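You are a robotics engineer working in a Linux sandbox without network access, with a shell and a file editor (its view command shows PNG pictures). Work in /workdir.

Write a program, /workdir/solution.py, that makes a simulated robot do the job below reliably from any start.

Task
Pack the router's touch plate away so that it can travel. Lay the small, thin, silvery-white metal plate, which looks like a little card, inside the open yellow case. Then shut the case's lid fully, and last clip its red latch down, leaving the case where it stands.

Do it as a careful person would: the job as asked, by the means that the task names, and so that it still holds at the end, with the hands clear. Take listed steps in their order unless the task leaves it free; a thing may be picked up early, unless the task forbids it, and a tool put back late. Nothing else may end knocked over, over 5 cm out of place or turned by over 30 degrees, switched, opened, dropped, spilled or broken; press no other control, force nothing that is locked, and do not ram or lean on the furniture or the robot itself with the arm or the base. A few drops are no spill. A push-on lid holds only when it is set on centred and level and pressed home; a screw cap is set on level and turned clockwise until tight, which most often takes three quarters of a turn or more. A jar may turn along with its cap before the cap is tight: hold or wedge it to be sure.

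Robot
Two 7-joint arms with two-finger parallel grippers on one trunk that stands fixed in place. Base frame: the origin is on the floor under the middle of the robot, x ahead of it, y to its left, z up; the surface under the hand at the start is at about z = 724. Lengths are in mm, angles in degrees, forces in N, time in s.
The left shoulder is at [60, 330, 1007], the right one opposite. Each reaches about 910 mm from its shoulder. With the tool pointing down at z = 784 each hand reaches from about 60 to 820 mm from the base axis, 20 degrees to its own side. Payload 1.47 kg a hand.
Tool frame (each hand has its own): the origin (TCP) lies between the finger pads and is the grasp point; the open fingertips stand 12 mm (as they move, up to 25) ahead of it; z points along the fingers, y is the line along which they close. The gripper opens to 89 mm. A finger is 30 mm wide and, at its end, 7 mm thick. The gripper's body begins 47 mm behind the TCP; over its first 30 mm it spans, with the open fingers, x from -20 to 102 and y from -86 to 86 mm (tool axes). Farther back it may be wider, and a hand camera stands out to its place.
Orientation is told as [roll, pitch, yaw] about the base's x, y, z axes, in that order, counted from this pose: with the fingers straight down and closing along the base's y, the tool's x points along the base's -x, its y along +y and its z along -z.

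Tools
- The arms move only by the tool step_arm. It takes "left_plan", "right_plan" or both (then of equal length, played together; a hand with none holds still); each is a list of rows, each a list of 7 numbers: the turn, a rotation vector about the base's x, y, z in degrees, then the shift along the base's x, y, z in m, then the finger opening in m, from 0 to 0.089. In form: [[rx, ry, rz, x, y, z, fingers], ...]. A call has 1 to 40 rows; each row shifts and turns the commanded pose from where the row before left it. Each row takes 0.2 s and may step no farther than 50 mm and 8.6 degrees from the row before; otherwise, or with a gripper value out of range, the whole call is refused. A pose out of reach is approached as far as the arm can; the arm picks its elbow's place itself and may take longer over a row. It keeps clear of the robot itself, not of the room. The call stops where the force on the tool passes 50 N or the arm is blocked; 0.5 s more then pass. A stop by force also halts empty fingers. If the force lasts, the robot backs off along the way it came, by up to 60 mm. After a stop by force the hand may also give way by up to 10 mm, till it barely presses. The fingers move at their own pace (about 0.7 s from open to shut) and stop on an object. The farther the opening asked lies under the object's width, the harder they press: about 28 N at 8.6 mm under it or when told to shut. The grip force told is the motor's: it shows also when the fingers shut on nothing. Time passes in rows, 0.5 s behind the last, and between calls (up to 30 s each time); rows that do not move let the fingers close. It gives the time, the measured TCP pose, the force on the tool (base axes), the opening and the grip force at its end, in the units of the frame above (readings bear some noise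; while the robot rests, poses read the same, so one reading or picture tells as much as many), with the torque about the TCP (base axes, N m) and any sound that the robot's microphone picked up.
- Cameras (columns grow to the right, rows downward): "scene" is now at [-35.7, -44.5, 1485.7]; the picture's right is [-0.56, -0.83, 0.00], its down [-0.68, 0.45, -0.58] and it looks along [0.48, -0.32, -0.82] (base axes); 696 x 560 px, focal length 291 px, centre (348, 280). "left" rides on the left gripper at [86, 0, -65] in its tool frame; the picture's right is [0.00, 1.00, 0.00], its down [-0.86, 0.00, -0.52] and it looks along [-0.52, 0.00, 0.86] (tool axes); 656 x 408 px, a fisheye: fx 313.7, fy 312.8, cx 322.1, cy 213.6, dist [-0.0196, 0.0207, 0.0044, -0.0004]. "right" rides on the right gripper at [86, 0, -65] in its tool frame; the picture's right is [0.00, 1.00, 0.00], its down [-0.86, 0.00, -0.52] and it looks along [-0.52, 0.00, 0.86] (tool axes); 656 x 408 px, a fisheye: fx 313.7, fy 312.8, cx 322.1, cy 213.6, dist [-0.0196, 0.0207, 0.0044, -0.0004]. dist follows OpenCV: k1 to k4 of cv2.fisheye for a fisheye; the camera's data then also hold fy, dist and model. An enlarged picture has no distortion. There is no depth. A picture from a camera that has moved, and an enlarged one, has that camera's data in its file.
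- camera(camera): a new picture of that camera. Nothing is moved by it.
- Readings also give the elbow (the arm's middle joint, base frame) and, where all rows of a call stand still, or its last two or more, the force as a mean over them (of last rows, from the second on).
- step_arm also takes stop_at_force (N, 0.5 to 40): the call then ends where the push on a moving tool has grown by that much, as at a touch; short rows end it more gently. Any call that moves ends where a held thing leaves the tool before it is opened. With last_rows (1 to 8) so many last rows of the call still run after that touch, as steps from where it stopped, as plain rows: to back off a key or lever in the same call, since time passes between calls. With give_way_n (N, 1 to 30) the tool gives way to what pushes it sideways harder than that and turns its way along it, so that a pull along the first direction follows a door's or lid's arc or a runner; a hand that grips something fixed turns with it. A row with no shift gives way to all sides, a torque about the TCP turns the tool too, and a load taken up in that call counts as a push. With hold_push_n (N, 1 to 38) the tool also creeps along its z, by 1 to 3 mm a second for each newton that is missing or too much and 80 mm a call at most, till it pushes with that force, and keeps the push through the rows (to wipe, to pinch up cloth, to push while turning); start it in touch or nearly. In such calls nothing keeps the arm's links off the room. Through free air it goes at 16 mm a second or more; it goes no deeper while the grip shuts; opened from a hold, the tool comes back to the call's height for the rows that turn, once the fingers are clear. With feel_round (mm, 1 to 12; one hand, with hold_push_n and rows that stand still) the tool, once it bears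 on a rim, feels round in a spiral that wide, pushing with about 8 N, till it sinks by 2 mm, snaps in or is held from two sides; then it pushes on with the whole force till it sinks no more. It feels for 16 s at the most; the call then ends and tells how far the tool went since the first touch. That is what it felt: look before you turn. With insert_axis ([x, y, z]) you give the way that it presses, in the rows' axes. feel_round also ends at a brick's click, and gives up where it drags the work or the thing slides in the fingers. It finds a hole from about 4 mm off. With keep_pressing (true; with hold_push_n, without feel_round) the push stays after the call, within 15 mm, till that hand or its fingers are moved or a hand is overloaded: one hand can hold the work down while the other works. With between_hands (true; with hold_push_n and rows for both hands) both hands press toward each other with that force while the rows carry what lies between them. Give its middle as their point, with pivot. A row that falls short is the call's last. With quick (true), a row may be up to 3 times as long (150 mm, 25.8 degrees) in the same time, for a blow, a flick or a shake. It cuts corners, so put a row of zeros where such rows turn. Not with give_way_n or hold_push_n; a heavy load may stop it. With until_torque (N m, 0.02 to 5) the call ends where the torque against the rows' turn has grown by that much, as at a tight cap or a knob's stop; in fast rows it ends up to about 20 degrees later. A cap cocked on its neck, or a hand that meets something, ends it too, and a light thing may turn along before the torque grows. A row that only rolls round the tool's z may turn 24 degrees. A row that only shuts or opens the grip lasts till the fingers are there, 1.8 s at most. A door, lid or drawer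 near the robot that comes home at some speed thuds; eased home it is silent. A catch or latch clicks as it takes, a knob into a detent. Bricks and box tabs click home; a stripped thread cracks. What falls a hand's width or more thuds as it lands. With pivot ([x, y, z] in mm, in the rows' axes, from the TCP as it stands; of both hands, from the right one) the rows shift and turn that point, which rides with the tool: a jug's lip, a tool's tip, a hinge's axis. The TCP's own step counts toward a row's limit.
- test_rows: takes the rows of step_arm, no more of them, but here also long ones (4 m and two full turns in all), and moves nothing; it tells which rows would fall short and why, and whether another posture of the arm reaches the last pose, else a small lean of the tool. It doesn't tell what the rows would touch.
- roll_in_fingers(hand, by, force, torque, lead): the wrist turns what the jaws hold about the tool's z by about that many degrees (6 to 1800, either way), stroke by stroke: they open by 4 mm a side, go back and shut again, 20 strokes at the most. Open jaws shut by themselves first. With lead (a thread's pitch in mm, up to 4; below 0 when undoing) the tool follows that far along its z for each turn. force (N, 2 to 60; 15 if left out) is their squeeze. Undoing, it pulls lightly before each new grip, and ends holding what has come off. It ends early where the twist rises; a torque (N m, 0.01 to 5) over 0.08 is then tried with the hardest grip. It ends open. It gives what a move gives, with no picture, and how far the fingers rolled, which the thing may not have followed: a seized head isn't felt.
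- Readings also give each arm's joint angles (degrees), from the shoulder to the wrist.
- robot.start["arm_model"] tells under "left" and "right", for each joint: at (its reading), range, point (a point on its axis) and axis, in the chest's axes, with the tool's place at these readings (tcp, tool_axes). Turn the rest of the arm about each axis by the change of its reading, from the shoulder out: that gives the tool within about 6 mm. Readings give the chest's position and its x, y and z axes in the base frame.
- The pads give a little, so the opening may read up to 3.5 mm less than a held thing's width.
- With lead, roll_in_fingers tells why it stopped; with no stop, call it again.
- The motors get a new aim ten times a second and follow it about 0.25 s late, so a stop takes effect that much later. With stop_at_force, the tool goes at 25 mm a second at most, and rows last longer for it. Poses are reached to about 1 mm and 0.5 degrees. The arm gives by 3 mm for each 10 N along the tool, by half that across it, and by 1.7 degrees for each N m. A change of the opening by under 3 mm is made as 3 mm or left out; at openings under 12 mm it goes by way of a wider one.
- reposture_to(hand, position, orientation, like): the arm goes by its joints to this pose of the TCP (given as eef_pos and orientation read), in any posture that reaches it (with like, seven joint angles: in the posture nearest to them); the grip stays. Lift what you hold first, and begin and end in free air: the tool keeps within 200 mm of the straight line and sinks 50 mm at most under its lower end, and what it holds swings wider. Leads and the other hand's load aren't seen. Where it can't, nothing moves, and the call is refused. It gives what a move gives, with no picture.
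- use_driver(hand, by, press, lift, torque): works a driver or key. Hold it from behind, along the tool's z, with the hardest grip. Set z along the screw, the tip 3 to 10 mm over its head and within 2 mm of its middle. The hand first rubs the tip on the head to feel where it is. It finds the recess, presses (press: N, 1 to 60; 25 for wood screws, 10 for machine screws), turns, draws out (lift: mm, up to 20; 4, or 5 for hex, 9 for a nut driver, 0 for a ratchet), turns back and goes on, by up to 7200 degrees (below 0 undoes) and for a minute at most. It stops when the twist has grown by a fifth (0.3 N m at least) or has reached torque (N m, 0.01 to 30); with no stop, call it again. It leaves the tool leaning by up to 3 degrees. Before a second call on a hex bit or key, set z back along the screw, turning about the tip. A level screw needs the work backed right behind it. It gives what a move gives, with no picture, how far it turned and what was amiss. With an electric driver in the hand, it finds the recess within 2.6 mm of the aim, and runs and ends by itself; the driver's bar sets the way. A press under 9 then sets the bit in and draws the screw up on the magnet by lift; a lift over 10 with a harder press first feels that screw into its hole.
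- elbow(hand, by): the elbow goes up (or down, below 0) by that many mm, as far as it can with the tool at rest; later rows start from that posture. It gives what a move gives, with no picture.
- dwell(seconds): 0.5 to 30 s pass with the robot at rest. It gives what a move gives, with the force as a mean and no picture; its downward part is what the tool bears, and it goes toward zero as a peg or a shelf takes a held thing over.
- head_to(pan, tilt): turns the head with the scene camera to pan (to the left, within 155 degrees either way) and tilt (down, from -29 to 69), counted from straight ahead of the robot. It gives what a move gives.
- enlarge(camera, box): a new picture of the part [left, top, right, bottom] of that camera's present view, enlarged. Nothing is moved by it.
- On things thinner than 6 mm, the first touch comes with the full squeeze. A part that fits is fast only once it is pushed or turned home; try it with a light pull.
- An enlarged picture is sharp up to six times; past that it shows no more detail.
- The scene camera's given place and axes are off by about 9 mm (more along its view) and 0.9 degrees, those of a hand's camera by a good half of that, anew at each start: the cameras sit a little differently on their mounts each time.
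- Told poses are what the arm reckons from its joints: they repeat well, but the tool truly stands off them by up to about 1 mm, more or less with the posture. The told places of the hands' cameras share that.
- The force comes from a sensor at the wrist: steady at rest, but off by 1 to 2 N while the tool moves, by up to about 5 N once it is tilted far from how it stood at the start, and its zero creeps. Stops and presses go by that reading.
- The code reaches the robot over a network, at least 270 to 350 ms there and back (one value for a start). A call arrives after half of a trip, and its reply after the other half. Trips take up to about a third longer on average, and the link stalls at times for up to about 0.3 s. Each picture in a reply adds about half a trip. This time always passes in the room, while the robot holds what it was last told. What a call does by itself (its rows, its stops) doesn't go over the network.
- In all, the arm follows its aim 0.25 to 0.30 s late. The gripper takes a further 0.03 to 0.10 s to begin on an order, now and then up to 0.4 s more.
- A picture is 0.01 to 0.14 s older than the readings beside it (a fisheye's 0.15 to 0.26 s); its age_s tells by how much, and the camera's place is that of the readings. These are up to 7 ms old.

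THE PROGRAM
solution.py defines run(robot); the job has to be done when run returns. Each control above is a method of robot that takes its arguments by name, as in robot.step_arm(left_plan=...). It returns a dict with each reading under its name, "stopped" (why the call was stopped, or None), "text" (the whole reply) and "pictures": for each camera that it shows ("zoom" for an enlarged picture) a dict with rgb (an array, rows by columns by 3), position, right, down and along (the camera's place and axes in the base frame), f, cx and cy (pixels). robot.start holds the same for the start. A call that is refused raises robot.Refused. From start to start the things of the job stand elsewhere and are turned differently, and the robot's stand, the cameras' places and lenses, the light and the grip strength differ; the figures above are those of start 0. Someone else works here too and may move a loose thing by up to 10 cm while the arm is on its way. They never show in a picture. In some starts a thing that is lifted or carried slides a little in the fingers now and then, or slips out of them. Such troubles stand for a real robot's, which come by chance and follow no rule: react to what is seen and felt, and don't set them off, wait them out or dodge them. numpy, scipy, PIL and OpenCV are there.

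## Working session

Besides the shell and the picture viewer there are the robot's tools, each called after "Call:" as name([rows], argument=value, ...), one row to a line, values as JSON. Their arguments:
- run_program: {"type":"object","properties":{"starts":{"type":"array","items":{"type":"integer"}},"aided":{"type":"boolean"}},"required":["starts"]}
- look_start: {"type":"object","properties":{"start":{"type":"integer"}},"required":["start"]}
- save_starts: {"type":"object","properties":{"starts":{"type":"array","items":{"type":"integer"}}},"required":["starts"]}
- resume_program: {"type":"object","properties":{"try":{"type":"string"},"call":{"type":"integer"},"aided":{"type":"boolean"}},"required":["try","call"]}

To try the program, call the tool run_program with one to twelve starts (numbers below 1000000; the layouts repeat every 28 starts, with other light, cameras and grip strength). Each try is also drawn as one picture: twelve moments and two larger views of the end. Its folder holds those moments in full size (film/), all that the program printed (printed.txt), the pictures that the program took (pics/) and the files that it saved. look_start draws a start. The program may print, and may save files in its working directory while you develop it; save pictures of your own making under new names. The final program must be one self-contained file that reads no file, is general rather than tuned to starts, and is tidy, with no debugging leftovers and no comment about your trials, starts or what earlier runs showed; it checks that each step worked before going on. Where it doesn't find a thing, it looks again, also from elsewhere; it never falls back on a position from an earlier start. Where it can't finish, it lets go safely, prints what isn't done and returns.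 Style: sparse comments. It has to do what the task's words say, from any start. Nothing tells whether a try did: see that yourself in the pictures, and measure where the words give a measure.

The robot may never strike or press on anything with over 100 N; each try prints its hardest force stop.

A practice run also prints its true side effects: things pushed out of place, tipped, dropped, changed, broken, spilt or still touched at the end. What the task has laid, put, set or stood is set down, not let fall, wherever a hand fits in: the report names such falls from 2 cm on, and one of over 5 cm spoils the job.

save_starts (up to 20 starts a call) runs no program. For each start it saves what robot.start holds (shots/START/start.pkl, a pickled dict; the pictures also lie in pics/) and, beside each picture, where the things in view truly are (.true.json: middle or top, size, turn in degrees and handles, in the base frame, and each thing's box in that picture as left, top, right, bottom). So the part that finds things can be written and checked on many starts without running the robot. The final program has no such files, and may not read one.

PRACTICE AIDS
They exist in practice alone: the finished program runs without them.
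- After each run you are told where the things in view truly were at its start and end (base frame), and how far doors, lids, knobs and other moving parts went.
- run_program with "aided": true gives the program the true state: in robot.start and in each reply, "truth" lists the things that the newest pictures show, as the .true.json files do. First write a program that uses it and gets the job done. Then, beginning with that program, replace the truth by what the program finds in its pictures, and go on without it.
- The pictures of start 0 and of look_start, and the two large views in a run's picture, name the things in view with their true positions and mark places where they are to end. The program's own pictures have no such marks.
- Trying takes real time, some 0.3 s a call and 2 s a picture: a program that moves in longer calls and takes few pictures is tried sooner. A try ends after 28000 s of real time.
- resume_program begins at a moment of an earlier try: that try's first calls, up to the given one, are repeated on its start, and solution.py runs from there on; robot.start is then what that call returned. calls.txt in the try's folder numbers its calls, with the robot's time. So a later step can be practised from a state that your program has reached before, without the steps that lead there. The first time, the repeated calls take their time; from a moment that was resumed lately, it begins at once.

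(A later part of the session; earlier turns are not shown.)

```bash
cd /workdir; ls; cat build.sh; wc -l dev/p*.py solution.py; cat dev/p3.py
```

```text
build.sh
dev
last.sh
mont.py
pics
runs
shots
show.sh
solution.py
start0
summ.py
tmp
#!/bin/bash
cd /workdir
if [ "$1" = final ]; then cat dev/p1.py dev/p1b.py dev/p2.py dev/p3.py > solution.py; else cat dev/p1.py dev/p1b.py dev/p2.py dev/p3.py dev/arm0.py dev/dbg.py > solution.py; fi
python3 -c "import ast;ast.parse(open('solution.py').read())" && wc -l solution.py
   227 dev/p1.py
    90 dev/p1b.py
   207 dev/p2.py
   509 dev/p3.py
  1099 solution.py
  2132 total


class Setback(Exception):
    """A step did not go as planned."""


def other(hand):
    return HANDS[hand == "left"]


def cheapest(plans):
    return sorted(plans, key=lambda plan: plan.cost)


class Hands:
    """Moves the arms; each goes out from its parking place through a gate and comes back through one."""

    def __init__(self, robot):
        self.robot, self.reading = robot, robot.start
        self.arms = {hand: Arm(robot.start, hand) for hand in HANDS}
        self.opening = dict.fromkeys(HANDS, 89.0)
        self.out, self.clicked = [], False

    def read(self, hand, key):
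        return np.array(self.reading[f"{hand}_{key}"], float)

    def pose(self, hand):
        angles = Rotation.from_euler("xyz", self.read(hand, "orientation"), degrees=True)
        return self.read(hand, "eef_pos"), angles.as_matrix() @ DOWN

    def obstacles(self, hand, joints=None):
        """An arm and the head's mast as spheres."""
        joints = self.read(hand, "joint angles") if joints is None else joints
        centres, radii = self.arms[hand].spheres(joints[None], 0)
        return np.vstack([np.c_[centres[0], radii][12:], MAST])

    def row(self, hand, shift=(0, 0, 0), spin=(0, 0, 0)):
        return np.r_[spin, np.divide(shift, 1000), self.opening[hand] / 1000].tolist()

    def rows(self, hand, way, step):
        rows, (position, rotation) = [], self.pose(hand)
        for goal, aim in way:
            spin = Rotation.from_matrix(aim @ rotation.T).as_rotvec(degrees=True)
            count = int(max(np.linalg.norm(goal - position), 5 * np.linalg.norm(spin)) / step) + 1
            rows += count * [self.row(hand, (goal - position) / count, spin / count)]
            position, rotation = goal, aim
        return rows

    def play(self, plans, **options):
        """Returns why the rows were stopped, if they were."""
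        for first in range(0, max(map(len, plans.values())), 40):
            self.reading = self.robot.step_arm(**{hand + "_plan": rows[first:first + 40] for hand, rows in plans.items()},
                                               **options)
            self.clicked |= "click" in str(self.reading.get("heard"))
            if self.reading["stopped"]:
                return self.reading["stopped"]
        return None

    def move(self, hand, way, step=30, **options):
        stopped = self.play({hand: self.rows(hand, way, step)}, **options)
        if "left the tool" in str(stopped):
            raise Setback("what was held has slipped from the fingers")
        if np.linalg.norm(self.pose(hand)[0] - way[-1][0]) > 8:
            self.arms[hand].bumps.append(self.read(hand, "joint angles"))
            raise Setback(stopped or f"the {hand} hand fell short")

    def creep(self, hand, way):
        self.move(hand, way, 5, stop_at_force=7)

    def touch_down(self, hand, pose, early=7):
        """Lowers the hand till it touches, which should be at the pose or at most `early` mm over it."""
        position, rotation = pose
        if not any(self.play({hand: self.rows(hand, [(position + height * Z, rotation)], step)}, stop_at_force=force)
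                   for height, step, force in ((7, 5, 6), (-12, 1, 3))):
            raise Setback("nothing was felt under the hand")
        if self.pose(hand)[0][2] > position[2] + early:
            raise Setback("the hand did not get down")

    def fingers(self, hand, opening):
        self.opening[hand] = opening
        self.play({hand: 2 * [self.row(hand)]})

    def holds(self, hand, width):
        return -4 < self.read(hand, "grip_width") - width < 3.5

    def grasp(self, hand, width, what, rise=0.0):
        """Shuts the fingers slowly; the hand rises by that share of what their tips come forward."""
        rows, wide = [], self.opening[hand]
        for opening in np.linspace(wide, width - 12, 9)[1:]:
            growth = tip_length(max(opening, width)) - tip_length(max(self.opening[hand], width))
            self.opening[hand] = opening
            rows.append(self.row(hand, rise * growth * Z))
        if self.play({hand: rows}) or not self.holds(hand, width):
            self.fingers(hand, wide)
            raise Setback(f"the fingers missed {what}")

    def swing(self, hand, pose):
        joints = self.arms[hand].upright(pose[0][None], pose[1][None])[0]
        angles = Rotation.from_matrix(pose[1] @ DOWN).as_euler("xyz", degrees=True)
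        try:
            self.reading = self.robot.reposture_to(hand=hand, position=pose[0].tolist(),
                                                   orientation=angles.tolist(), like=joints.tolist())
        except self.robot.Refused as refusal:
            raise Setback(refusal) from refusal
        if self.reading["stopped"]:
            raise Setback(self.reading["stopped"])

    def in_reach(self, hand, way):
        reply = self.robot.test_rows(**{hand + "_plan": self.rows(hand, way, 200)[:40]})
        return not any("fall short" in key for key in reply)

    def go_out(self, hand, gate):
        self.out.append(hand)
        self.swing(hand, gate)

    def park(self, hand):
        arm = self.arms[hand]
        place = arm.shoulder * [1, 1, 0] + turn(Z, 45 * arm.side) @ [GATE_RADIUS, 0, TRAVEL_HEIGHT]
        self.swing(hand, (place, turn(Z, -60 * arm.side) @ DOWN))
        self.out = [h for h in self.out if h != hand]
        if self.opening[hand] < 89:
            self.fingers(hand, 89)

    def enter(self, plans, opening):
        """Takes a hand to the start of the first plan that its arm can follow."""
        for plan in plans[:8]:
            with suppress(Setback):
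                self.go_out(plan.hand, plan.way[0])
                if self.in_reach(plan.hand, plan.way[1:]):
                    break
            self.park(plan.hand)
        else:
            raise Setback("no way there is in reach")
        self.opening[plan.hand] = opening
        self.move(plan.hand, plan.way[1:3])
        return plan


class Job:
    def __init__(self, robot):
        self.robot, self.hands, self.tracker = robot, Hands(robot), CaseTracker()
        self.views, self.clutter, self.case_seen = [], None, False
        self.last_seen, self.doubts, self.retakes = [], [], 0

    @property
    def case(self):
        return self.tracker.case

    def look(self):
        self.views = [View(name, self.robot.camera(camera=name)["pictures"][name]) for name in CAMERAS]
        self.case_seen = self.tracker.update(self.views)

    def looks(self, spots=()):
        """Looks from the parking places, then from over one spot after another; yields the views that are new."""
        self.look()
        views = self.views
        self.clutter = Clutter(views)
        yield views
        for spot, twist in itertools.product([*spots, *LOOKOUTS], (0, 110, -110)):
            hand = HANDS[int(spot[1] < 0)]
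            arm = self.hands.arms[hand]
            pose = arm.lookout(spot, twist)
            if not self.case_seen:
                self.robot.head_to(pan=float(np.degrees(np.arctan2(spot[1], spot[0]))), tilt=58)
            with suppress(Setback):
                self.hands.go_out(hand, arm.gate(*pose))
                self.hands.move(hand, [pose])
            self.look()
            self.withdraw()
            views = views + [self.views[CAMERAS.index(hand)]]
            self.clutter = Clutter(views)
            yield views[-1:]

    def find_case(self):
        if not any(self.case_seen for _ in self.looks()):
            raise Setback("the case is not to be seen")

    def case_moved(self, before):
        """Looks again, which also refines the estimate."""
        self.look()
        return (np.linalg.norm(self.case.origin - before.origin) > 12
                or abs(self.case.yaw - before.yaw) > 6 or abs(self.case.lid - before.lid) > 8)

    def check_case(self, before):
        if self.case_moved(before):
            raise Setback("the case has been moved")

    def plans(self, hands, options, build, opening, lids=None, joints=None, others=None, nearness=0):
        found = []
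        for hand in hands:
            arm = self.hands.arms[hand]
            ways = [build(arm, *option) for option in options]
            costs, postures = way_costs(arm, ways, opening, self.case, self.case.lid if lids is None else lids,
                                        self.clutter, self.hands.obstacles(other(hand), others), joints, nearness)
            found += [Plan(costs[i], hand, options[i], ways[i], postures[i]) for i in np.flatnonzero(np.isfinite(costs))]
        return cheapest(found)

    def retreat(self, hand):
        """Backs out along the tool, goes up, round the lid if need be, and parks."""
        hands, lid = self.hands, self.case.lid if self.case else LID_OPEN
        position, rotation = hands.pose(hand)

        def build(arm, standoff, aside):
            back = arm.way_in(position, rotation, lid, standoff)[2]
            gate, over, via = arm.way_in(back[0] + aside, rotation, lid, 0)
            return [(position, rotation), back, via, over, gate]

        plans = self.plans([hand], RETREATS, build, hands.opening[hand], joints=hands.read(hand, "joint angles"),
                           nearness=6) if self.case else []
        plans = cheapest(plan._replace(cost=plan.cost - plan.option[0] / 10 + 2 * any(plan.option[1])) for plan in plans)
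        way = plans[0].way if plans else build(hands.arms[hand], *RETREATS[0])
        if hands.play({hand: hands.rows(hand, way[1:2], 15)}):
            raise Setback(f"the {hand} hand is caught")
        hands.move(hand, way[2:])
        hands.park(hand)

    def withdraw(self):
        for hand in 3 * self.hands.out[::-1]:
            with suppress(Setback):
                if hand in self.hands.out:
                    self.retreat(hand)
        if self.hands.out:
            raise Setback("a hand cannot be drawn back")

    def plates_near(self, place, span):
        return merge_sightings(sight_plates(self.views, place, span, 1.5, self.case), self.case)

    def find_plate(self):
        def belief(plate):
            return (plate.evidence + 0.1 * any(np.linalg.norm(plate.place - p) < 110 for p in self.last_seen)
                    - 0.2 * sum(np.linalg.norm(plate.place - p) < 20 for p in self.doubts))

        sightings, best = [], None
        for views in self.looks(self.last_seen + ([self.case.origin] if self.case else [])):
            if self.case:
                sightings += sight_plates(views, AREA.mean(1), 1200, 2.0, self.case)
                best = max(merge_sightings(sightings, self.case), key=belief, default=None)
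                if best and belief(best) > 0.36:
                    break
        if best is None:
            raise Setback("the plate is not to be seen" if self.case else "the case is not to be seen")
        return best

    def close_in(self, hand, plate, pose_at):
        """Comes down on the plate, checking on the way that nothing has moved; `pose_at` gives the pose that touches."""
        case = self.case
        for height, trust in ((45, 1), (12, 0.5)):
            self.check_case(case)
            near = self.plates_near(plate.place, 300)
            same = [p for p in near if p.evidence > 0.08 and np.linalg.norm(p.place - plate.place) < 15
                    and abs(wrap(p.yaw - plate.yaw, 180)) < 15]
            if same:
                plate = Plate(plate.evidence + same[0].evidence, plate.place + trust * (same[0].place - plate.place),
                              plate.yaw + trust * wrap(same[0].yaw - plate.yaw, 180))
            if plate.evidence < 0.4 or (near and not same and near[0].evidence > 0.3):
                self.doubts.append(plate.place)
                raise Setback("the plate is not where it was seen")
            position, rotation = pose_at(plate)
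            self.hands.creep(hand, [(position + height * Z, rotation)])
        self.hands.touch_down(hand, pose_at(plate))

    def lifted(self, pose):
        """The plate is carried no higher than it must be, in case it slips."""
        return pose[0] + (15 if self.case.contains(pose[0]) else 72) * Z, pose[1]

    def carries(self, hand, start, joints, width):
        """Ways into the case or, failing that, to clear table near it, from where the other hand can go on."""
        def ways(options):
            return self.plans([hand], options, lambda arm, *option: carry_way(self.case, start, width, *option),
                              width + RELEASE, joints=joints)

        direct = ways(CARRIES)
        if direct:
            return direct
        spots = [np.array([x, y, self.case.origin[2]]) for x in (330, 390, 450) for y in range(-180, 181, 60)]
        spots = [spot for spot in spots if self.clutter.at(level_grid(spot, 100, 0, 10)).max() < 0.2
                 and case_distance(self.case, self.case.lid, spot + 100 * Z) > 100
                 and np.linalg.norm((spot - start[0])[:2]) > 80]
        relays = [(None, 0, self.case.local(spot), yaw) for spot in spots for yaw in range(0, 360, 45)]
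        return cheapest(plan._replace(cost=100 + plan.cost + np.linalg.norm(plan.option[2]) / 30)
                        for plan in (ways(relays) if relays else []))

    def picks(self, plate):
        """Plans for the best kind of pinch that can take the plate and carry it on."""
        def build(arm, width, opening, twist):
            grip = pinch_pose(plate.place, plate.yaw + twist, opening)
            return arm.way_in(*grip, self.case.lid, 110) + [grip]

        for width, opening, twists in PINCHES:
            picks = []
            for pick in self.plans(HANDS, [(width, opening, twist) for twist in twists], build, opening):
                lifted = self.lifted(pinch_pose(plate.place, plate.yaw + pick.option[2], width))
                onward = self.carries(pick.hand, lifted, pick.joints[2], width)
                picks += [pick._replace(cost=pick.cost + plan.cost) for plan in onward[:1]]
            if picks:
                return cheapest(picks)
        return []

    def drag(self, plate):
        """Slides a plate that cannot be pinched to where it can, under the shut fingertips; False if there is no way."""
        case, inside = self.case, self.case.contains(plate.place)
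        outline = plate.place + 30 * Z + OUTLINE @ turn(Z, plate.yaw).T

        def room(shift):
            return case_distance(case, case.lid, outline + shift).min()

        def pose_at(plate, offset, twist):
            return pinch_pose(plate.place + turn(Z, plate.yaw) @ offset, plate.yaw + twist, 0)

        if inside:
            shifts = [case.at([depth, 0, CASE_FLOOR]) - plate.place for depth in (12, 25, 0)]
        else:
            shifts = [turn(Z, angle) @ (length * X) for length in (45, 80) for angle in range(0, 360, 30)]
            shifts = [shift for shift in shifts if min(room(t * shift) for t in (0.2, 0.5, 1)) > min(room(0), 5) - 1]
            shifts.sort(key=lambda shift: 150 * self.clutter.at(outline + shift).mean() - min(room(shift), 70))
        for shift in shifts:
            def build(arm, *option):
                position, rotation = pose_at(plate, *option)
                return arm.way_in(position, rotation, case.lid, 110) + [(position, rotation), (position + shift, rotation)]

            if self.picks(plate._replace(place=plate.place + shift)):
                plans = self.plans(HANDS, DRAGS, build, 0)
                if plans:
                    break
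        else:
            return False
        plan = self.hands.enter(cheapest(p._replace(cost=p.cost + np.hypot(*p.option[0][:2]) / 20) for p in plans), 0)
        self.close_in(plan.hand, plate, lambda plate: pose_at(plate, *plan.option))
        self.last_seen = [plate.place + shift]
        count = int(np.linalg.norm(shift) / 3) + 1
        self.hands.play({plan.hand: 3 * [self.hands.row(plan.hand)] + count * [self.hands.row(plan.hand, shift / count)]},
                        hold_push_n=4)
        return True

    def stow_plate(self):
        """A plate that has fallen into the case is taken up again and laid down properly."""
        hands, plate = self.hands, self.find_plate()
        inside, picks = self.case.contains(plate.place), self.picks(plate)
        self.retakes += inside
        if not picks and self.retakes <= 5 and self.drag(plate):
            return False
        if inside and plate.evidence > 0.2 and (not picks or self.retakes > 5):
            print("The plate fell into the case and could not be laid down again; it is left lying there.")
            return True
        if not picks:
            self.doubts.append(plate.place)
            raise Setback("the plate is out of reach")
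        width, opening, _ = picks[0].option
        pick = hands.enter(picks, opening)
        self.close_in(pick.hand, plate, lambda plate: pinch_pose(plate.place, plate.yaw + pick.option[2], opening))
        floor = hands.pose(pick.hand)[0][2] - tip_length(opening)
        self.doubts.append(plate.place)
        hands.grasp(pick.hand, width, "the plate", 0.7)
        self.doubts = []
        if not inside:
            self.tracker.felt_table(floor)
        self.carry(pick.hand, width)
        hands.play({pick.hand: 8 * [hands.row(pick.hand, 14 * Z)]})
        self.look()
        return any(p.evidence > 0.1 and self.case.contains(p.place) for p in self.plates_near(self.case.origin, 240))

    def carry(self, hand, width):
        """Takes the held plate away and lays it down. If that fails, it is put back."""
        hands, home = self.hands, self.hands.pose(hand)
        trail = [self.lifted(home)]
        try:
            for _ in range(3):
                case = self.case
                plans = self.carries(hand, trail[-1], hands.read(hand, "joint angles"), width)
                plan = next((plan for plan in plans[:12] if hands.in_reach(hand, plan.way)), None)
                if plan is None:
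                    raise Setback("no way for the plate is in reach")
                hands.move(hand, plan.way[:1], 10)
                hands.move(hand, plan.way[1:2], 20)
                trail.append(plan.way[1])
                if not self.case_moved(case):
                    break
            else:
                raise Setback("the case keeps moving")
            *onward, down = carry_way(self.case, plan.way[0], width, *plan.option)[2:]
            hands.move(hand, onward, 22)
            hands.touch_down(hand, down, 18)
            if not hands.holds(hand, width):
                raise Setback("the plate has slipped from the fingers")
        except Setback:
            if hands.holds(hand, width):
                position, rotation = hands.pose(hand)
                hands.move(hand, [(np.r_[position[:2], trail[0][0][2]], rotation)] + trail[::-1], 20)
                hands.touch_down(hand, home, 18)
            raise
        finally:
            hands.fingers(hand, width + RELEASE)
            self.last_seen = [np.r_[hands.pose(hand)[0][:2], TABLE]]

    def shut_lid(self):
        """Turns the lid to where it stays up by itself or, from there, eases it shut by its handle."""
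        hands = self.hands
        self.find_case()
        case = self.case
        if case.lid < 3:
            return True
        edge, handle = (edge_pose, EDGE_GRIPS, 35.0), (handle_pose, HANDLE_GRIPS, 14.0)
        stages = [(edge, LID_BALANCED), (handle, LID_BALANCED)] if case.lid > 85 else [(handle, 0), (edge, 40)]
        for (grip, options, width), goal in stages:
            arc = np.linspace(case.lid, goal, 4).tolist()

            def build(arm, *option):
                poses = [grip(case, lid, *option) for lid in arc]
                return arm.way_in(*poses[0], arc[0]) + poses + arm.way_in(*poses[-1], goal)[::-1]

            plans = self.plans(HANDS, options, build, width + 28, 3 * arc[:1] + arc + 3 * arc[-1:], nearness=6)
            if plans:
                break
        plan = hands.enter(plans, width + 28)
        self.check_case(case)
        case = self.case
        hands.creep(plan.hand, [grip(case, case.lid, *plan.option)])
        hands.grasp(plan.hand, width, "the lid")
        try:
            angles = np.r_[np.arange(case.lid - 2, goal + 6, -2.5), goal + np.array([5, 3.5, 2.5, 1.8, 1.2, 0.6, 0, -0.5])]
            hands.move(plan.hand, [grip(case, lid, *plan.option) for lid in angles], 20)
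            self.tracker.turned_lid(goal)
        finally:
            hands.fingers(plan.hand, width + 28)
        return False

    def clip_latch(self):
        """One hand backs the case while the other folds the latch down; then both press till it clicks."""
        hands = self.hands
        self.find_case()
        case = self.case
        if case.lid > 3:
            return self.shut_lid()

        def pokes(hand, points, others=None):
            def build(arm, *option):
                poses = [poke_pose(self.case, point, *option) for point in points]
                return arm.way_in(*poses[0], 0) + poses + arm.way_in(*poses[-1], 0)[:0:-1]

            return cheapest(plan._replace(cost=plan.cost + abs(plan.option[0]) / 30)
                            for plan in self.plans([hand], POKES, build, 0, 0, others=others, nearness=6))

        backs = [back._replace(cost=back.cost + push.cost) for hand in HANDS for back in pokes(hand, [BACKSTOP])[:24:2]
                 for push in pokes(other(hand), FOLD[::2] + FOLD[-1:], back.joints[3])[:1]]
        back = hands.enter(cheapest(backs), 0)
        self.check_case(case)
        hands.creep(back.hand, [poke_pose(self.case, BACKSTOP, *back.option)])
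        push = hands.enter(pokes(other(back.hand), FOLD[::2] + FOLD[-1:]), 0)
        self.check_case(case)
        hands.clicked = False
        fold = [poke_pose(self.case, point, *push.option) for point in FOLD]
        hands.creep(push.hand, fold[:1])
        hands.move(push.hand, fold[1:], 4, stop_at_force=20)
        return self.squeeze(back.hand, push.hand)

    def squeeze(self, back, push):
        hands, along = self.hands, self.case.axes[:, 0]

        def close(distance, rows):
            return hands.play({hand: rows * [hands.row(hand, sign * distance / rows * along)] + [hands.row(hand)]
                               for hand, sign in ((back, 1), (push, -1))})

        start = {hand: hands.read(hand, "force") for hand in HANDS}
        travel = 0.0
        try:
            while not hands.clicked and travel < 40:
                force = max(np.linalg.norm(hands.read(hand, "force") - start[hand]) for hand in HANDS)
                if force > 45:
                    break
                travel += 1.2
                if close(1.2, 1):
                    break
        finally:
            close(-travel - 6, 10)
        return hands.clicked

    def attempt(self, step, tries):
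        for _ in range(tries):
            try:
                done = step()
            except (Setback, self.robot.Refused) as trouble:
                print(f"{step.__name__}: {trouble}")
                done = False
            self.withdraw()
            if done:
                return True
        return False


def run(robot):
    job = Job(robot)
    left_to_do = {"the plate is not in the case": (job.stow_plate, 14),
                  "the lid is not shut": (job.shut_lid, 8),
                  "the latch is not clipped": (job.clip_latch, 5)}
    try:
        job.tracker.update([View(name, robot.start["pictures"][name]) for name in CAMERAS])
        try:
            for hand in HANDS:
                job.hands.park(hand)
        except Setback:
            for hand in HANDS[::-1]:
                job.hands.park(hand)
        for name, (step, tries) in list(left_to_do.items()):
            if not job.attempt(step, tries):
                break
            del left_to_do[name]
    except (Setback, robot.Refused) as trouble:
        print(f"Stopped: {trouble}")
    print("Not done: " + "; ".join(left_to_do) if left_to_do else "Done: plate in the case, lid shut, latch clipped.")
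```

```bash
cd /workdir; cat dev/p1.py dev/p1b.py
```

```text
"""Lay the touch plate in the yellow case, shut the lid and clip the red latch."""
import itertools
from collections import namedtuple
from contextlib import suppress

import cv2
import numpy as np
from scipy.optimize import least_squares
from scipy.spatial.transform import Rotation

X, Y, Z = np.eye(3)
HANDS = ("left", "right")
CAMERAS = ("scene",) + HANDS
TABLE = 724.0
AREA = np.array([[150.0, 780.0], [-620.0, 560.0]])
PLATE_LENGTH, PLATE_WIDTH, PLATE_HEIGHT = 60.0, 25.0, 3.0

# Case frame: origin on the table under its middle, x from hinge to latch.
# Lid frame: origin on the hinge, with the same axes while the lid is shut.
HINGE = np.array([-77, 0, 63.0])
CASE_FLOOR = 4.0
LID_OPEN, LID_BALANCED = 105.0, 73.0

Plate = namedtuple("Plate", "evidence place yaw")
Fit = namedtuple("Fit", "support state cov")
Plan = namedtuple("Plan", "cost hand option way joints")


def turn(axis, degrees):
    return Rotation.from_rotvec(np.multiply.outer(degrees, axis), degrees=True).as_matrix()


def wrap(degrees, period=360):
    return (degrees + period / 2) % period - period / 2


def shell(rings, steps=4):
    """Points round one half of the case, from (inset, height) pairs."""
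    angles = np.radians(np.arange(4)[:, None] * 90 + np.linspace(0, 90, steps))
    corners = np.array([[1, 1], [-1, 1], [-1, -1], [1, -1]])[:, None] * [63, 48]
    arcs = np.stack([np.cos(angles), np.sin(angles)], -1)
    return np.array([[*p, z] for inset, z in rings for p in (corners + (12 - inset) * arcs).reshape(-1, 2)])


BODY_SHELL = shell([(10, 0), (3, 3), (0, 10), (0, 63)])
LID_SHELL = shell([(0, 1), (0, 29), (2, 34), (7, 36)]) + 78 * X
BODY_CORE, LID_CORE = shell([(6, 6), (4, 59)], 2), shell([(4, 5), (6, 30)], 2) + 78 * X


class Case:
    def __init__(self, x, y, yaw, lid, table=TABLE):
        self.origin, self.yaw, self.lid = np.array([x, y, table]), yaw, lid
        self.axes = turn(Z, yaw)

    def at(self, points):
        return self.origin + np.asarray(points, float) @ self.axes.T

    def on_lid(self, points, lid=None):
        return self.at(HINGE + np.asarray(points, float) @ turn(Y, self.lid if lid is None else lid))

    def local(self, points):
        return (points - self.origin) @ self.axes

    def contains(self, points):
        return (abs(self.local(points)[..., :2]) < [72, 57]).all(-1)


class View:
    """A picture with its camera; `fix` is how far the camera is off its told pose."""

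    def __init__(self, name, picture):
        self.name, self.fix = name, np.zeros(6)
        self.origin = np.array(picture["position"], float)
        self.axes = np.array([picture[k] for k in ("right", "down", "along")], float)
        self.focal = np.array([picture["f"], picture.get("fy", picture["f"])], float)
        self.centre = np.array([picture["cx"], picture["cy"]], float) - 0.5
        self.dist = np.array(picture["dist"], float) if "dist" in picture else None
        self.rgb = cv2.GaussianBlur(np.array(picture["rgb"], np.float32), (0, 0), 0.7)
        hue, saturation, value = cv2.split(cv2.cvtColor(self.rgb, cv2.COLOR_RGB2HSV))
        yellow = (hue > 29) & (hue < 67) & (saturation > 0.59) & (value > 45)
        self.yellow = cv2.morphologyEx(yellow.astype(np.float32), cv2.MORPH_OPEN, np.ones((3, 3)))

    def placed(self, fix):
        axes = Rotation.from_rotvec(fix[3:], degrees=True).as_matrix().T @ self.axes
        return self.origin + fix[:3] @ self.axes, axes

    def bend(self, angle):
        return angle * np.polyval([*self.dist[::-1], 1], angle ** 2)

    def project(self, points):
        origin, axes = self.placed(self.fix)
        local = (points - origin) @ axes.T
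        if self.dist is None:
            scale = 1 / np.maximum(local[..., 2], 1e-3)
        else:
            radius = np.maximum(np.hypot(local[..., 0], local[..., 1]), 1e-9)
            scale = self.bend(np.arctan2(radius, local[..., 2])) / radius
        return self.centre + self.focal * local[..., :2] * scale[..., None]

    def rays(self, pixels):
        flat = (pixels - self.centre) / self.focal
        radius = np.maximum(np.linalg.norm(flat, axis=1), 1e-9)
        angles = np.linspace(0, 1.5, 300)
        angle = np.arctan(radius) if self.dist is None else np.interp(radius, self.bend(angles), angles)
        return np.c_[flat * (np.sin(angle) / radius)[:, None], np.cos(angle)]

    def sample(self, image, points):
        return cv2.remap(image, self.project(points).clip(-9, 9999).astype(np.float32), None, cv2.INTER_LINEAR)

    def yellow_edges(self):
        """Rays through the borders of the yellow regions, to a fraction of a pixel."""
        contours = cv2.findContours(self.yellow.astype(np.uint8), cv2.RETR_LIST, cv2.CHAIN_APPROX_NONE)[0]
        pixels = np.vstack([np.zeros((0, 2), int)] + [c[::3, 0] for c in contours if len(c) > 30])
        pixels = pixels[((pixels > 3) & (pixels < np.array(self.yellow.shape[::-1]) - 4)).all(1)]
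        if not len(pixels):
            return np.zeros((0, 3))
        slope = np.gradient(cv2.GaussianBlur(self.yellow, (0, 0), 2))
        normal = -np.stack(slope[::-1], -1)[pixels[:, 1], pixels[:, 0]]
        normal /= np.linalg.norm(normal, axis=1, keepdims=True) + 1e-9
        steps = np.arange(-2.5, 4.1, 0.5)
        across = (pixels[:, None] + steps[:, None] * normal[:, None]).astype(np.float32)
        chroma = self.rgb @ np.float32([0.5, 0.5, -1])
        fall = np.maximum(-np.diff(cv2.remap(chroma, across, None, cv2.INTER_LINEAR)), 1e-3) ** 3
        return self.rays(pixels + normal * (fall @ (steps[1:] + 0.15) / fall.sum(1))[:, None])


def silhouette_gap(view, rays, case, fix):
    """Pixels by which each ray passes outside the case's silhouette."""
    origin, axes = view.placed(fix)
    ahead = axes @ (case.at(70 * Z) - origin)
    side = np.cross(Y, ahead)
    facing = np.array([v / np.linalg.norm(v) for v in (side, np.cross(ahead, side), ahead)])

    def flatten(local):
        local = local @ facing.T
        return local[:, :2] / np.maximum(local[:, 2:], 0.2 * np.linalg.norm(local, axis=1, keepdims=True))

    points, gaps = flatten(rays), []
    for part in (case.at(BODY_SHELL), case.on_lid(LID_SHELL)):
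        corners = flatten((part - origin) @ axes.T)
        hull = corners[cv2.convexHull((corners * 1000).astype(np.float32), returnPoints=False)[:, 0]]
        normal = (np.roll(hull, -1, 0) - hull)[:, ::-1] * [1, -1]
        normal /= np.linalg.norm(normal, axis=1, keepdims=True) + 1e-12
        gaps.append((points @ normal.T - (hull * normal).sum(1)).max(1))
    return np.minimum(*gaps) * view.focal[0]


def vote_for_case(views, yaws):
    """For each lid angle and yaw, the place at which most of the case falls on yellow."""
    step, pad = 10.0, 20
    xs, ys = (np.arange(lo - pad * step, hi + pad * step, step) for lo, hi in AREA)
    grid = np.stack(np.meshgrid(TABLE + step * np.arange(24), xs, ys, indexing="ij"), -1)[..., [1, 2, 0]]
    volume = sum(view.sample(cv2.GaussianBlur(view.yellow, (0, 0), 3), grid.reshape(-1, len(ys), 3))
                 for view in views).reshape(grid.shape[:3])
    nx, ny = len(xs) - 2 * pad, len(ys) - 2 * pad
    for lid, yaw in itertools.product((LID_OPEN, LID_BALANCED, 0), yaws):
        case = Case(0, 0, yaw, lid, 0)
        cells = np.round(np.vstack([case.at(BODY_CORE), case.on_lid(LID_CORE)]) / step).astype(int)
        votes = sum(volume[k, i:i + nx, j:j + ny] for i, j, k in cells + [pad, pad, 0])
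        i, j = np.unravel_index(votes.argmax(), votes.shape)
        yield np.array([xs[i + pad], ys[j + pad], yaw, lid])


class CaseTracker:
    """Estimates the case (x, y, yaw, lid, table height) together with the cameras' mounting errors."""

    def __init__(self):
        self.state = np.r_[0, 0, 0, LID_OPEN, TABLE, np.zeros(18)]
        mounts = [3.5, 3.5, 7, 0.55, 0.55, 0.55] + 2 * [2.3, 2.3, 4.7, 0.3, 0.3, 0.3]
        self.cov = np.diag(np.r_[np.ones(4), 1.5, mounts] ** 2)
        self.case = None

    def fix(self, name, state=None):
        return (self.state if state is None else state)[5:].reshape(3, 6)[CAMERAS.index(name)]

    def loosened(self, x, y, yaw, lid):
        return self.cov + np.diag(np.r_[x, y, yaw, lid, np.zeros(19)] ** 2)

    def felt_table(self, height):
        gain = self.cov[4] / (self.cov[4, 4] + 1e-3)
        self.state = self.state + gain * (height - self.state[4])
        self.cov = self.cov - np.outer(gain, self.cov[4])
        self.case = Case(*self.state[:5])

    def turned_lid(self, lid):
        self.state[3] = lid
        self.cov, self.case = self.loosened(4, 4, 1.5, 2), Case(*self.state[:5])

    def gaps(self, state, views, edges):
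        case = Case(*state[:5])
        return [silhouette_gap(v, e, case, self.fix(v.name, state)) for v, e in zip(views, edges)]

    def fit(self, views, edges, prior, cov, scales):
        state, whiten = prior, np.linalg.inv(np.linalg.cholesky(cov))
        for scale in scales:
            near = [e[abs(g) < 4 * scale] for e, g in zip(edges, self.gaps(state, views, edges))]

            def residuals(step):
                gap = np.concatenate(self.gaps(state + step, views, near)) / scale
                return np.r_[0.4 * np.sign(gap) * np.sqrt(np.log1p(gap ** 2)), whiten @ (state + step - prior)]

            result = least_squares(residuals, np.zeros(len(state)), x_scale=np.diag(cov) ** 0.5, max_nfev=8)
            state = state + result.x
        support = np.exp(-np.concatenate(self.gaps(state, views, edges)) ** 2 / 2).sum()
        return Fit(support, state, np.linalg.inv(result.jac.T @ result.jac))

    def update(self, views):
        """Returns whether the views show the case."""
        for view in views:
            view.fix = self.fix(view.name)
        edges = [view.yellow_edges() for view in views]
        yaws = np.arange(0, 360, 10) if self.case is None else self.case.yaw + np.arange(-60, 61, 10)
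        guesses = [np.r_[pose, self.state[4:]] for pose in vote_for_case(views, yaws)]
        guesses.sort(key=lambda s: -np.exp(-(np.concatenate(self.gaps(s, views, edges)) / 8) ** 2).sum())
        loose = self.loosened(30, 30, 15, 15)
        best = max((self.fit(views, edges, guess, loose, (6, 2.5, 1)) for guess in guesses[:3] + [self.state]),
                   key=lambda fit: fit.support)
        if self.case is not None:
            still = self.fit(views, edges, self.state, self.loosened(0.3, 0.3, 0.1, 0.2), (2.5, 1))
            if still.support > 0.9 * best.support:
                best = still
        if best.support < 60:
            return False
        self.state, self.cov, self.case = best.state, best.cov, Case(*best.state[:5])
        for view in views:
            view.fix = self.fix(view.name)
        return True


def level_grid(middle, span, height, step):
    offsets = np.arange(-span / 2, span / 2 + 1e-6, step)
    return np.stack(np.broadcast_arrays(middle[0] + offsets, middle[1] + offsets[:, None], height), -1)


def find_plates(view, grid, step, case):
    """Pale, plate-sized rectangles on a level grid: (score, x, y, yaw), best first."""
    size, length, width = len(grid), PLATE_LENGTH / step, PLATE_WIDTH / step
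    flat = view.sample(view.rgb, grid)
    light = flat.max(-1) > 70
    hidden = cv2.dilate(view.sample(view.yellow, grid), np.ones((int(10 / step) | 1,) * 2)) * ~case.contains(grid)
    layers = np.dstack([light & (flat.min(-1) > 0.55 * flat.max(-1)), light, hidden]).astype(np.float32)
    flat = np.log(flat + 20)

    def box(image, wide, high):
        return cv2.blur(image, (int(wide) | 1, int(high) | 1))

    def shifted(image, dx, dy):
        return cv2.warpAffine(image, np.float32([[1, 0, dx], [0, 1, dy]]), (size, size))

    def norm(image):
        return np.sqrt(cv2.transform(image * image, np.full((1, 3), 1 / 3)))

    best, best_yaw = np.zeros((size, size), np.float32), np.zeros((size, size))
    for yaw in np.arange(0.0, 180, 4):
        rotation = cv2.getRotationMatrix2D(((size - 1) / 2,) * 2, yaw, 1)
        image = cv2.warpAffine(flat, rotation, (size, size))
        pale, light, hidden = cv2.split(cv2.warpAffine(layers, rotation, (size, size)))
        dx, dy = (cv2.Sobel(image, cv2.CV_32F, *order, scale=1 / (8 * step)) * (1 - hidden[..., None])
                  for order in ((1, 0), (0, 1)))
        strength = np.hypot(norm(dx), norm(dy))
        contrast = 0.004 + cv2.dilate(strength, np.ones((int(6 / step) | 1,) * 2))
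        slack = np.ones(int(3 / step) | 1)
        sides = cv2.dilate(norm(box(dy / contrast[..., None], 0.27 * length, 0)), slack[:, None])
        ends = cv2.dilate(norm(box(dx / contrast[..., None], 0, 0.75 * width)), slack[None])
        edges = [shifted(np.maximum(sides, hidden / 2), s * 0.3 * length, t * width / 2) for s in (-1, 0, 1) for t in (-1, 1)]
        edges += 2 * [shifted(np.maximum(ends, hidden / 2), s * length / 2, 0) for s in (-1, 1)]
        onward = [shifted(sides, s * 0.73 * length, t * width / 2) for s in (-1, 1) for t in (-1, 1)]
        onward += [shifted(ends, s * length / 2, t * 1.1 * width) for s in (-1, 1) for t in (-1, 1)]
        inside = box(strength / contrast, 0.8 * length, 0.4 * width)
        score = np.mean(np.sqrt(edges), 0) ** 2 - 0.7 * np.mean(onward, 0) - 0.4 * inside
        score *= box(pale, 0.8 * length, 0.6 * width) * box(light, 1.25 * length, 1.6 * width) ** 2
        score = cv2.warpAffine(score, rotation, (size, size), flags=cv2.WARP_INVERSE_MAP | cv2.INTER_LINEAR)
        best_yaw[score > best] = yaw
        best = np.maximum(best, score)
    rows, cols = np.nonzero((best == cv2.dilate(best, np.ones((int(width) | 1,) * 2))) & (best > 0.2))
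    return sorted(zip(best[rows, cols], *grid[rows, cols, :2].T, best_yaw[rows, cols]), reverse=True)


def sight_plates(views, middle, span, step, case):
    """Rows of (evidence, x, y, yaw, distance from the camera)."""
    grid = level_grid(middle, span, case.origin[2] + PLATE_HEIGHT, step)
    return [(score - 0.2, x, y, yaw, np.linalg.norm(view.origin - [x, y, TABLE]))
            for view in views for score, x, y, yaw in find_plates(view, grid, step, case)[:8]]


def merge_sightings(sightings, case):
    """One plate for each sighting, with the evidence of all that agree with it; best first."""
    found, plates = np.array(sightings), []
    for _, x, y, yaw, _ in sightings:
        same = found[(np.hypot(*(found[:, 1:3] - [x, y]).T) < 18) & (abs(wrap(found[:, 3] - yaw, 180)) < 13)]
        weights = same[:, 0] / same[:, 4] ** 2
        place = np.r_[np.average(same[:, 1:3], 0, weights), case.origin[2]]
        if ((AREA[:, 0] < place[:2]) & (place[:2] < AREA[:, 1])).all():
            yaw += np.average(wrap(same[:, 3] - yaw, 180), 0, weights)
            plates.append(Plate(same[:, 0].sum(), place + CASE_FLOOR * case.contains(place) * Z, yaw))
    return sorted(plates, key=lambda plate: -plate.evidence)


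class Clutter:
    """A map of where no camera sees bare table."""
    STEP = 10.0

    def __init__(self, views):
        self.grid = level_grid(AREA.mean(1), 1600, TABLE + 10, self.STEP)
        bare = []
        for view in views:
            flat = view.sample(view.rgb, self.grid)
            bright = np.percentile(flat.max(-1)[50:110, 50:110], 80)
            edges = cv2.morphologyEx(np.log(view.rgb.mean(-1) + 20), cv2.MORPH_GRADIENT, np.ones((5, 5)))
            table = ((flat.min(-1) > 0.62 * flat.max(-1)) & (flat.max(-1) > 0.62 * bright)
                     & (view.sample(edges, self.grid) < 0.15))
            bare.append(cv2.erode(table.astype(np.float32), np.ones((3, 3))))
        self.map = cv2.GaussianBlur(1 - np.max(bare, 0), (0, 0), 1)

    def at(self, points):
        cells = np.round((points[..., :2] - self.grid[0, 0, :2]) / self.STEP).astype(int).clip(0, len(self.map) - 1)
        return self.map[cells[..., 1], cells[..., 0]]
```

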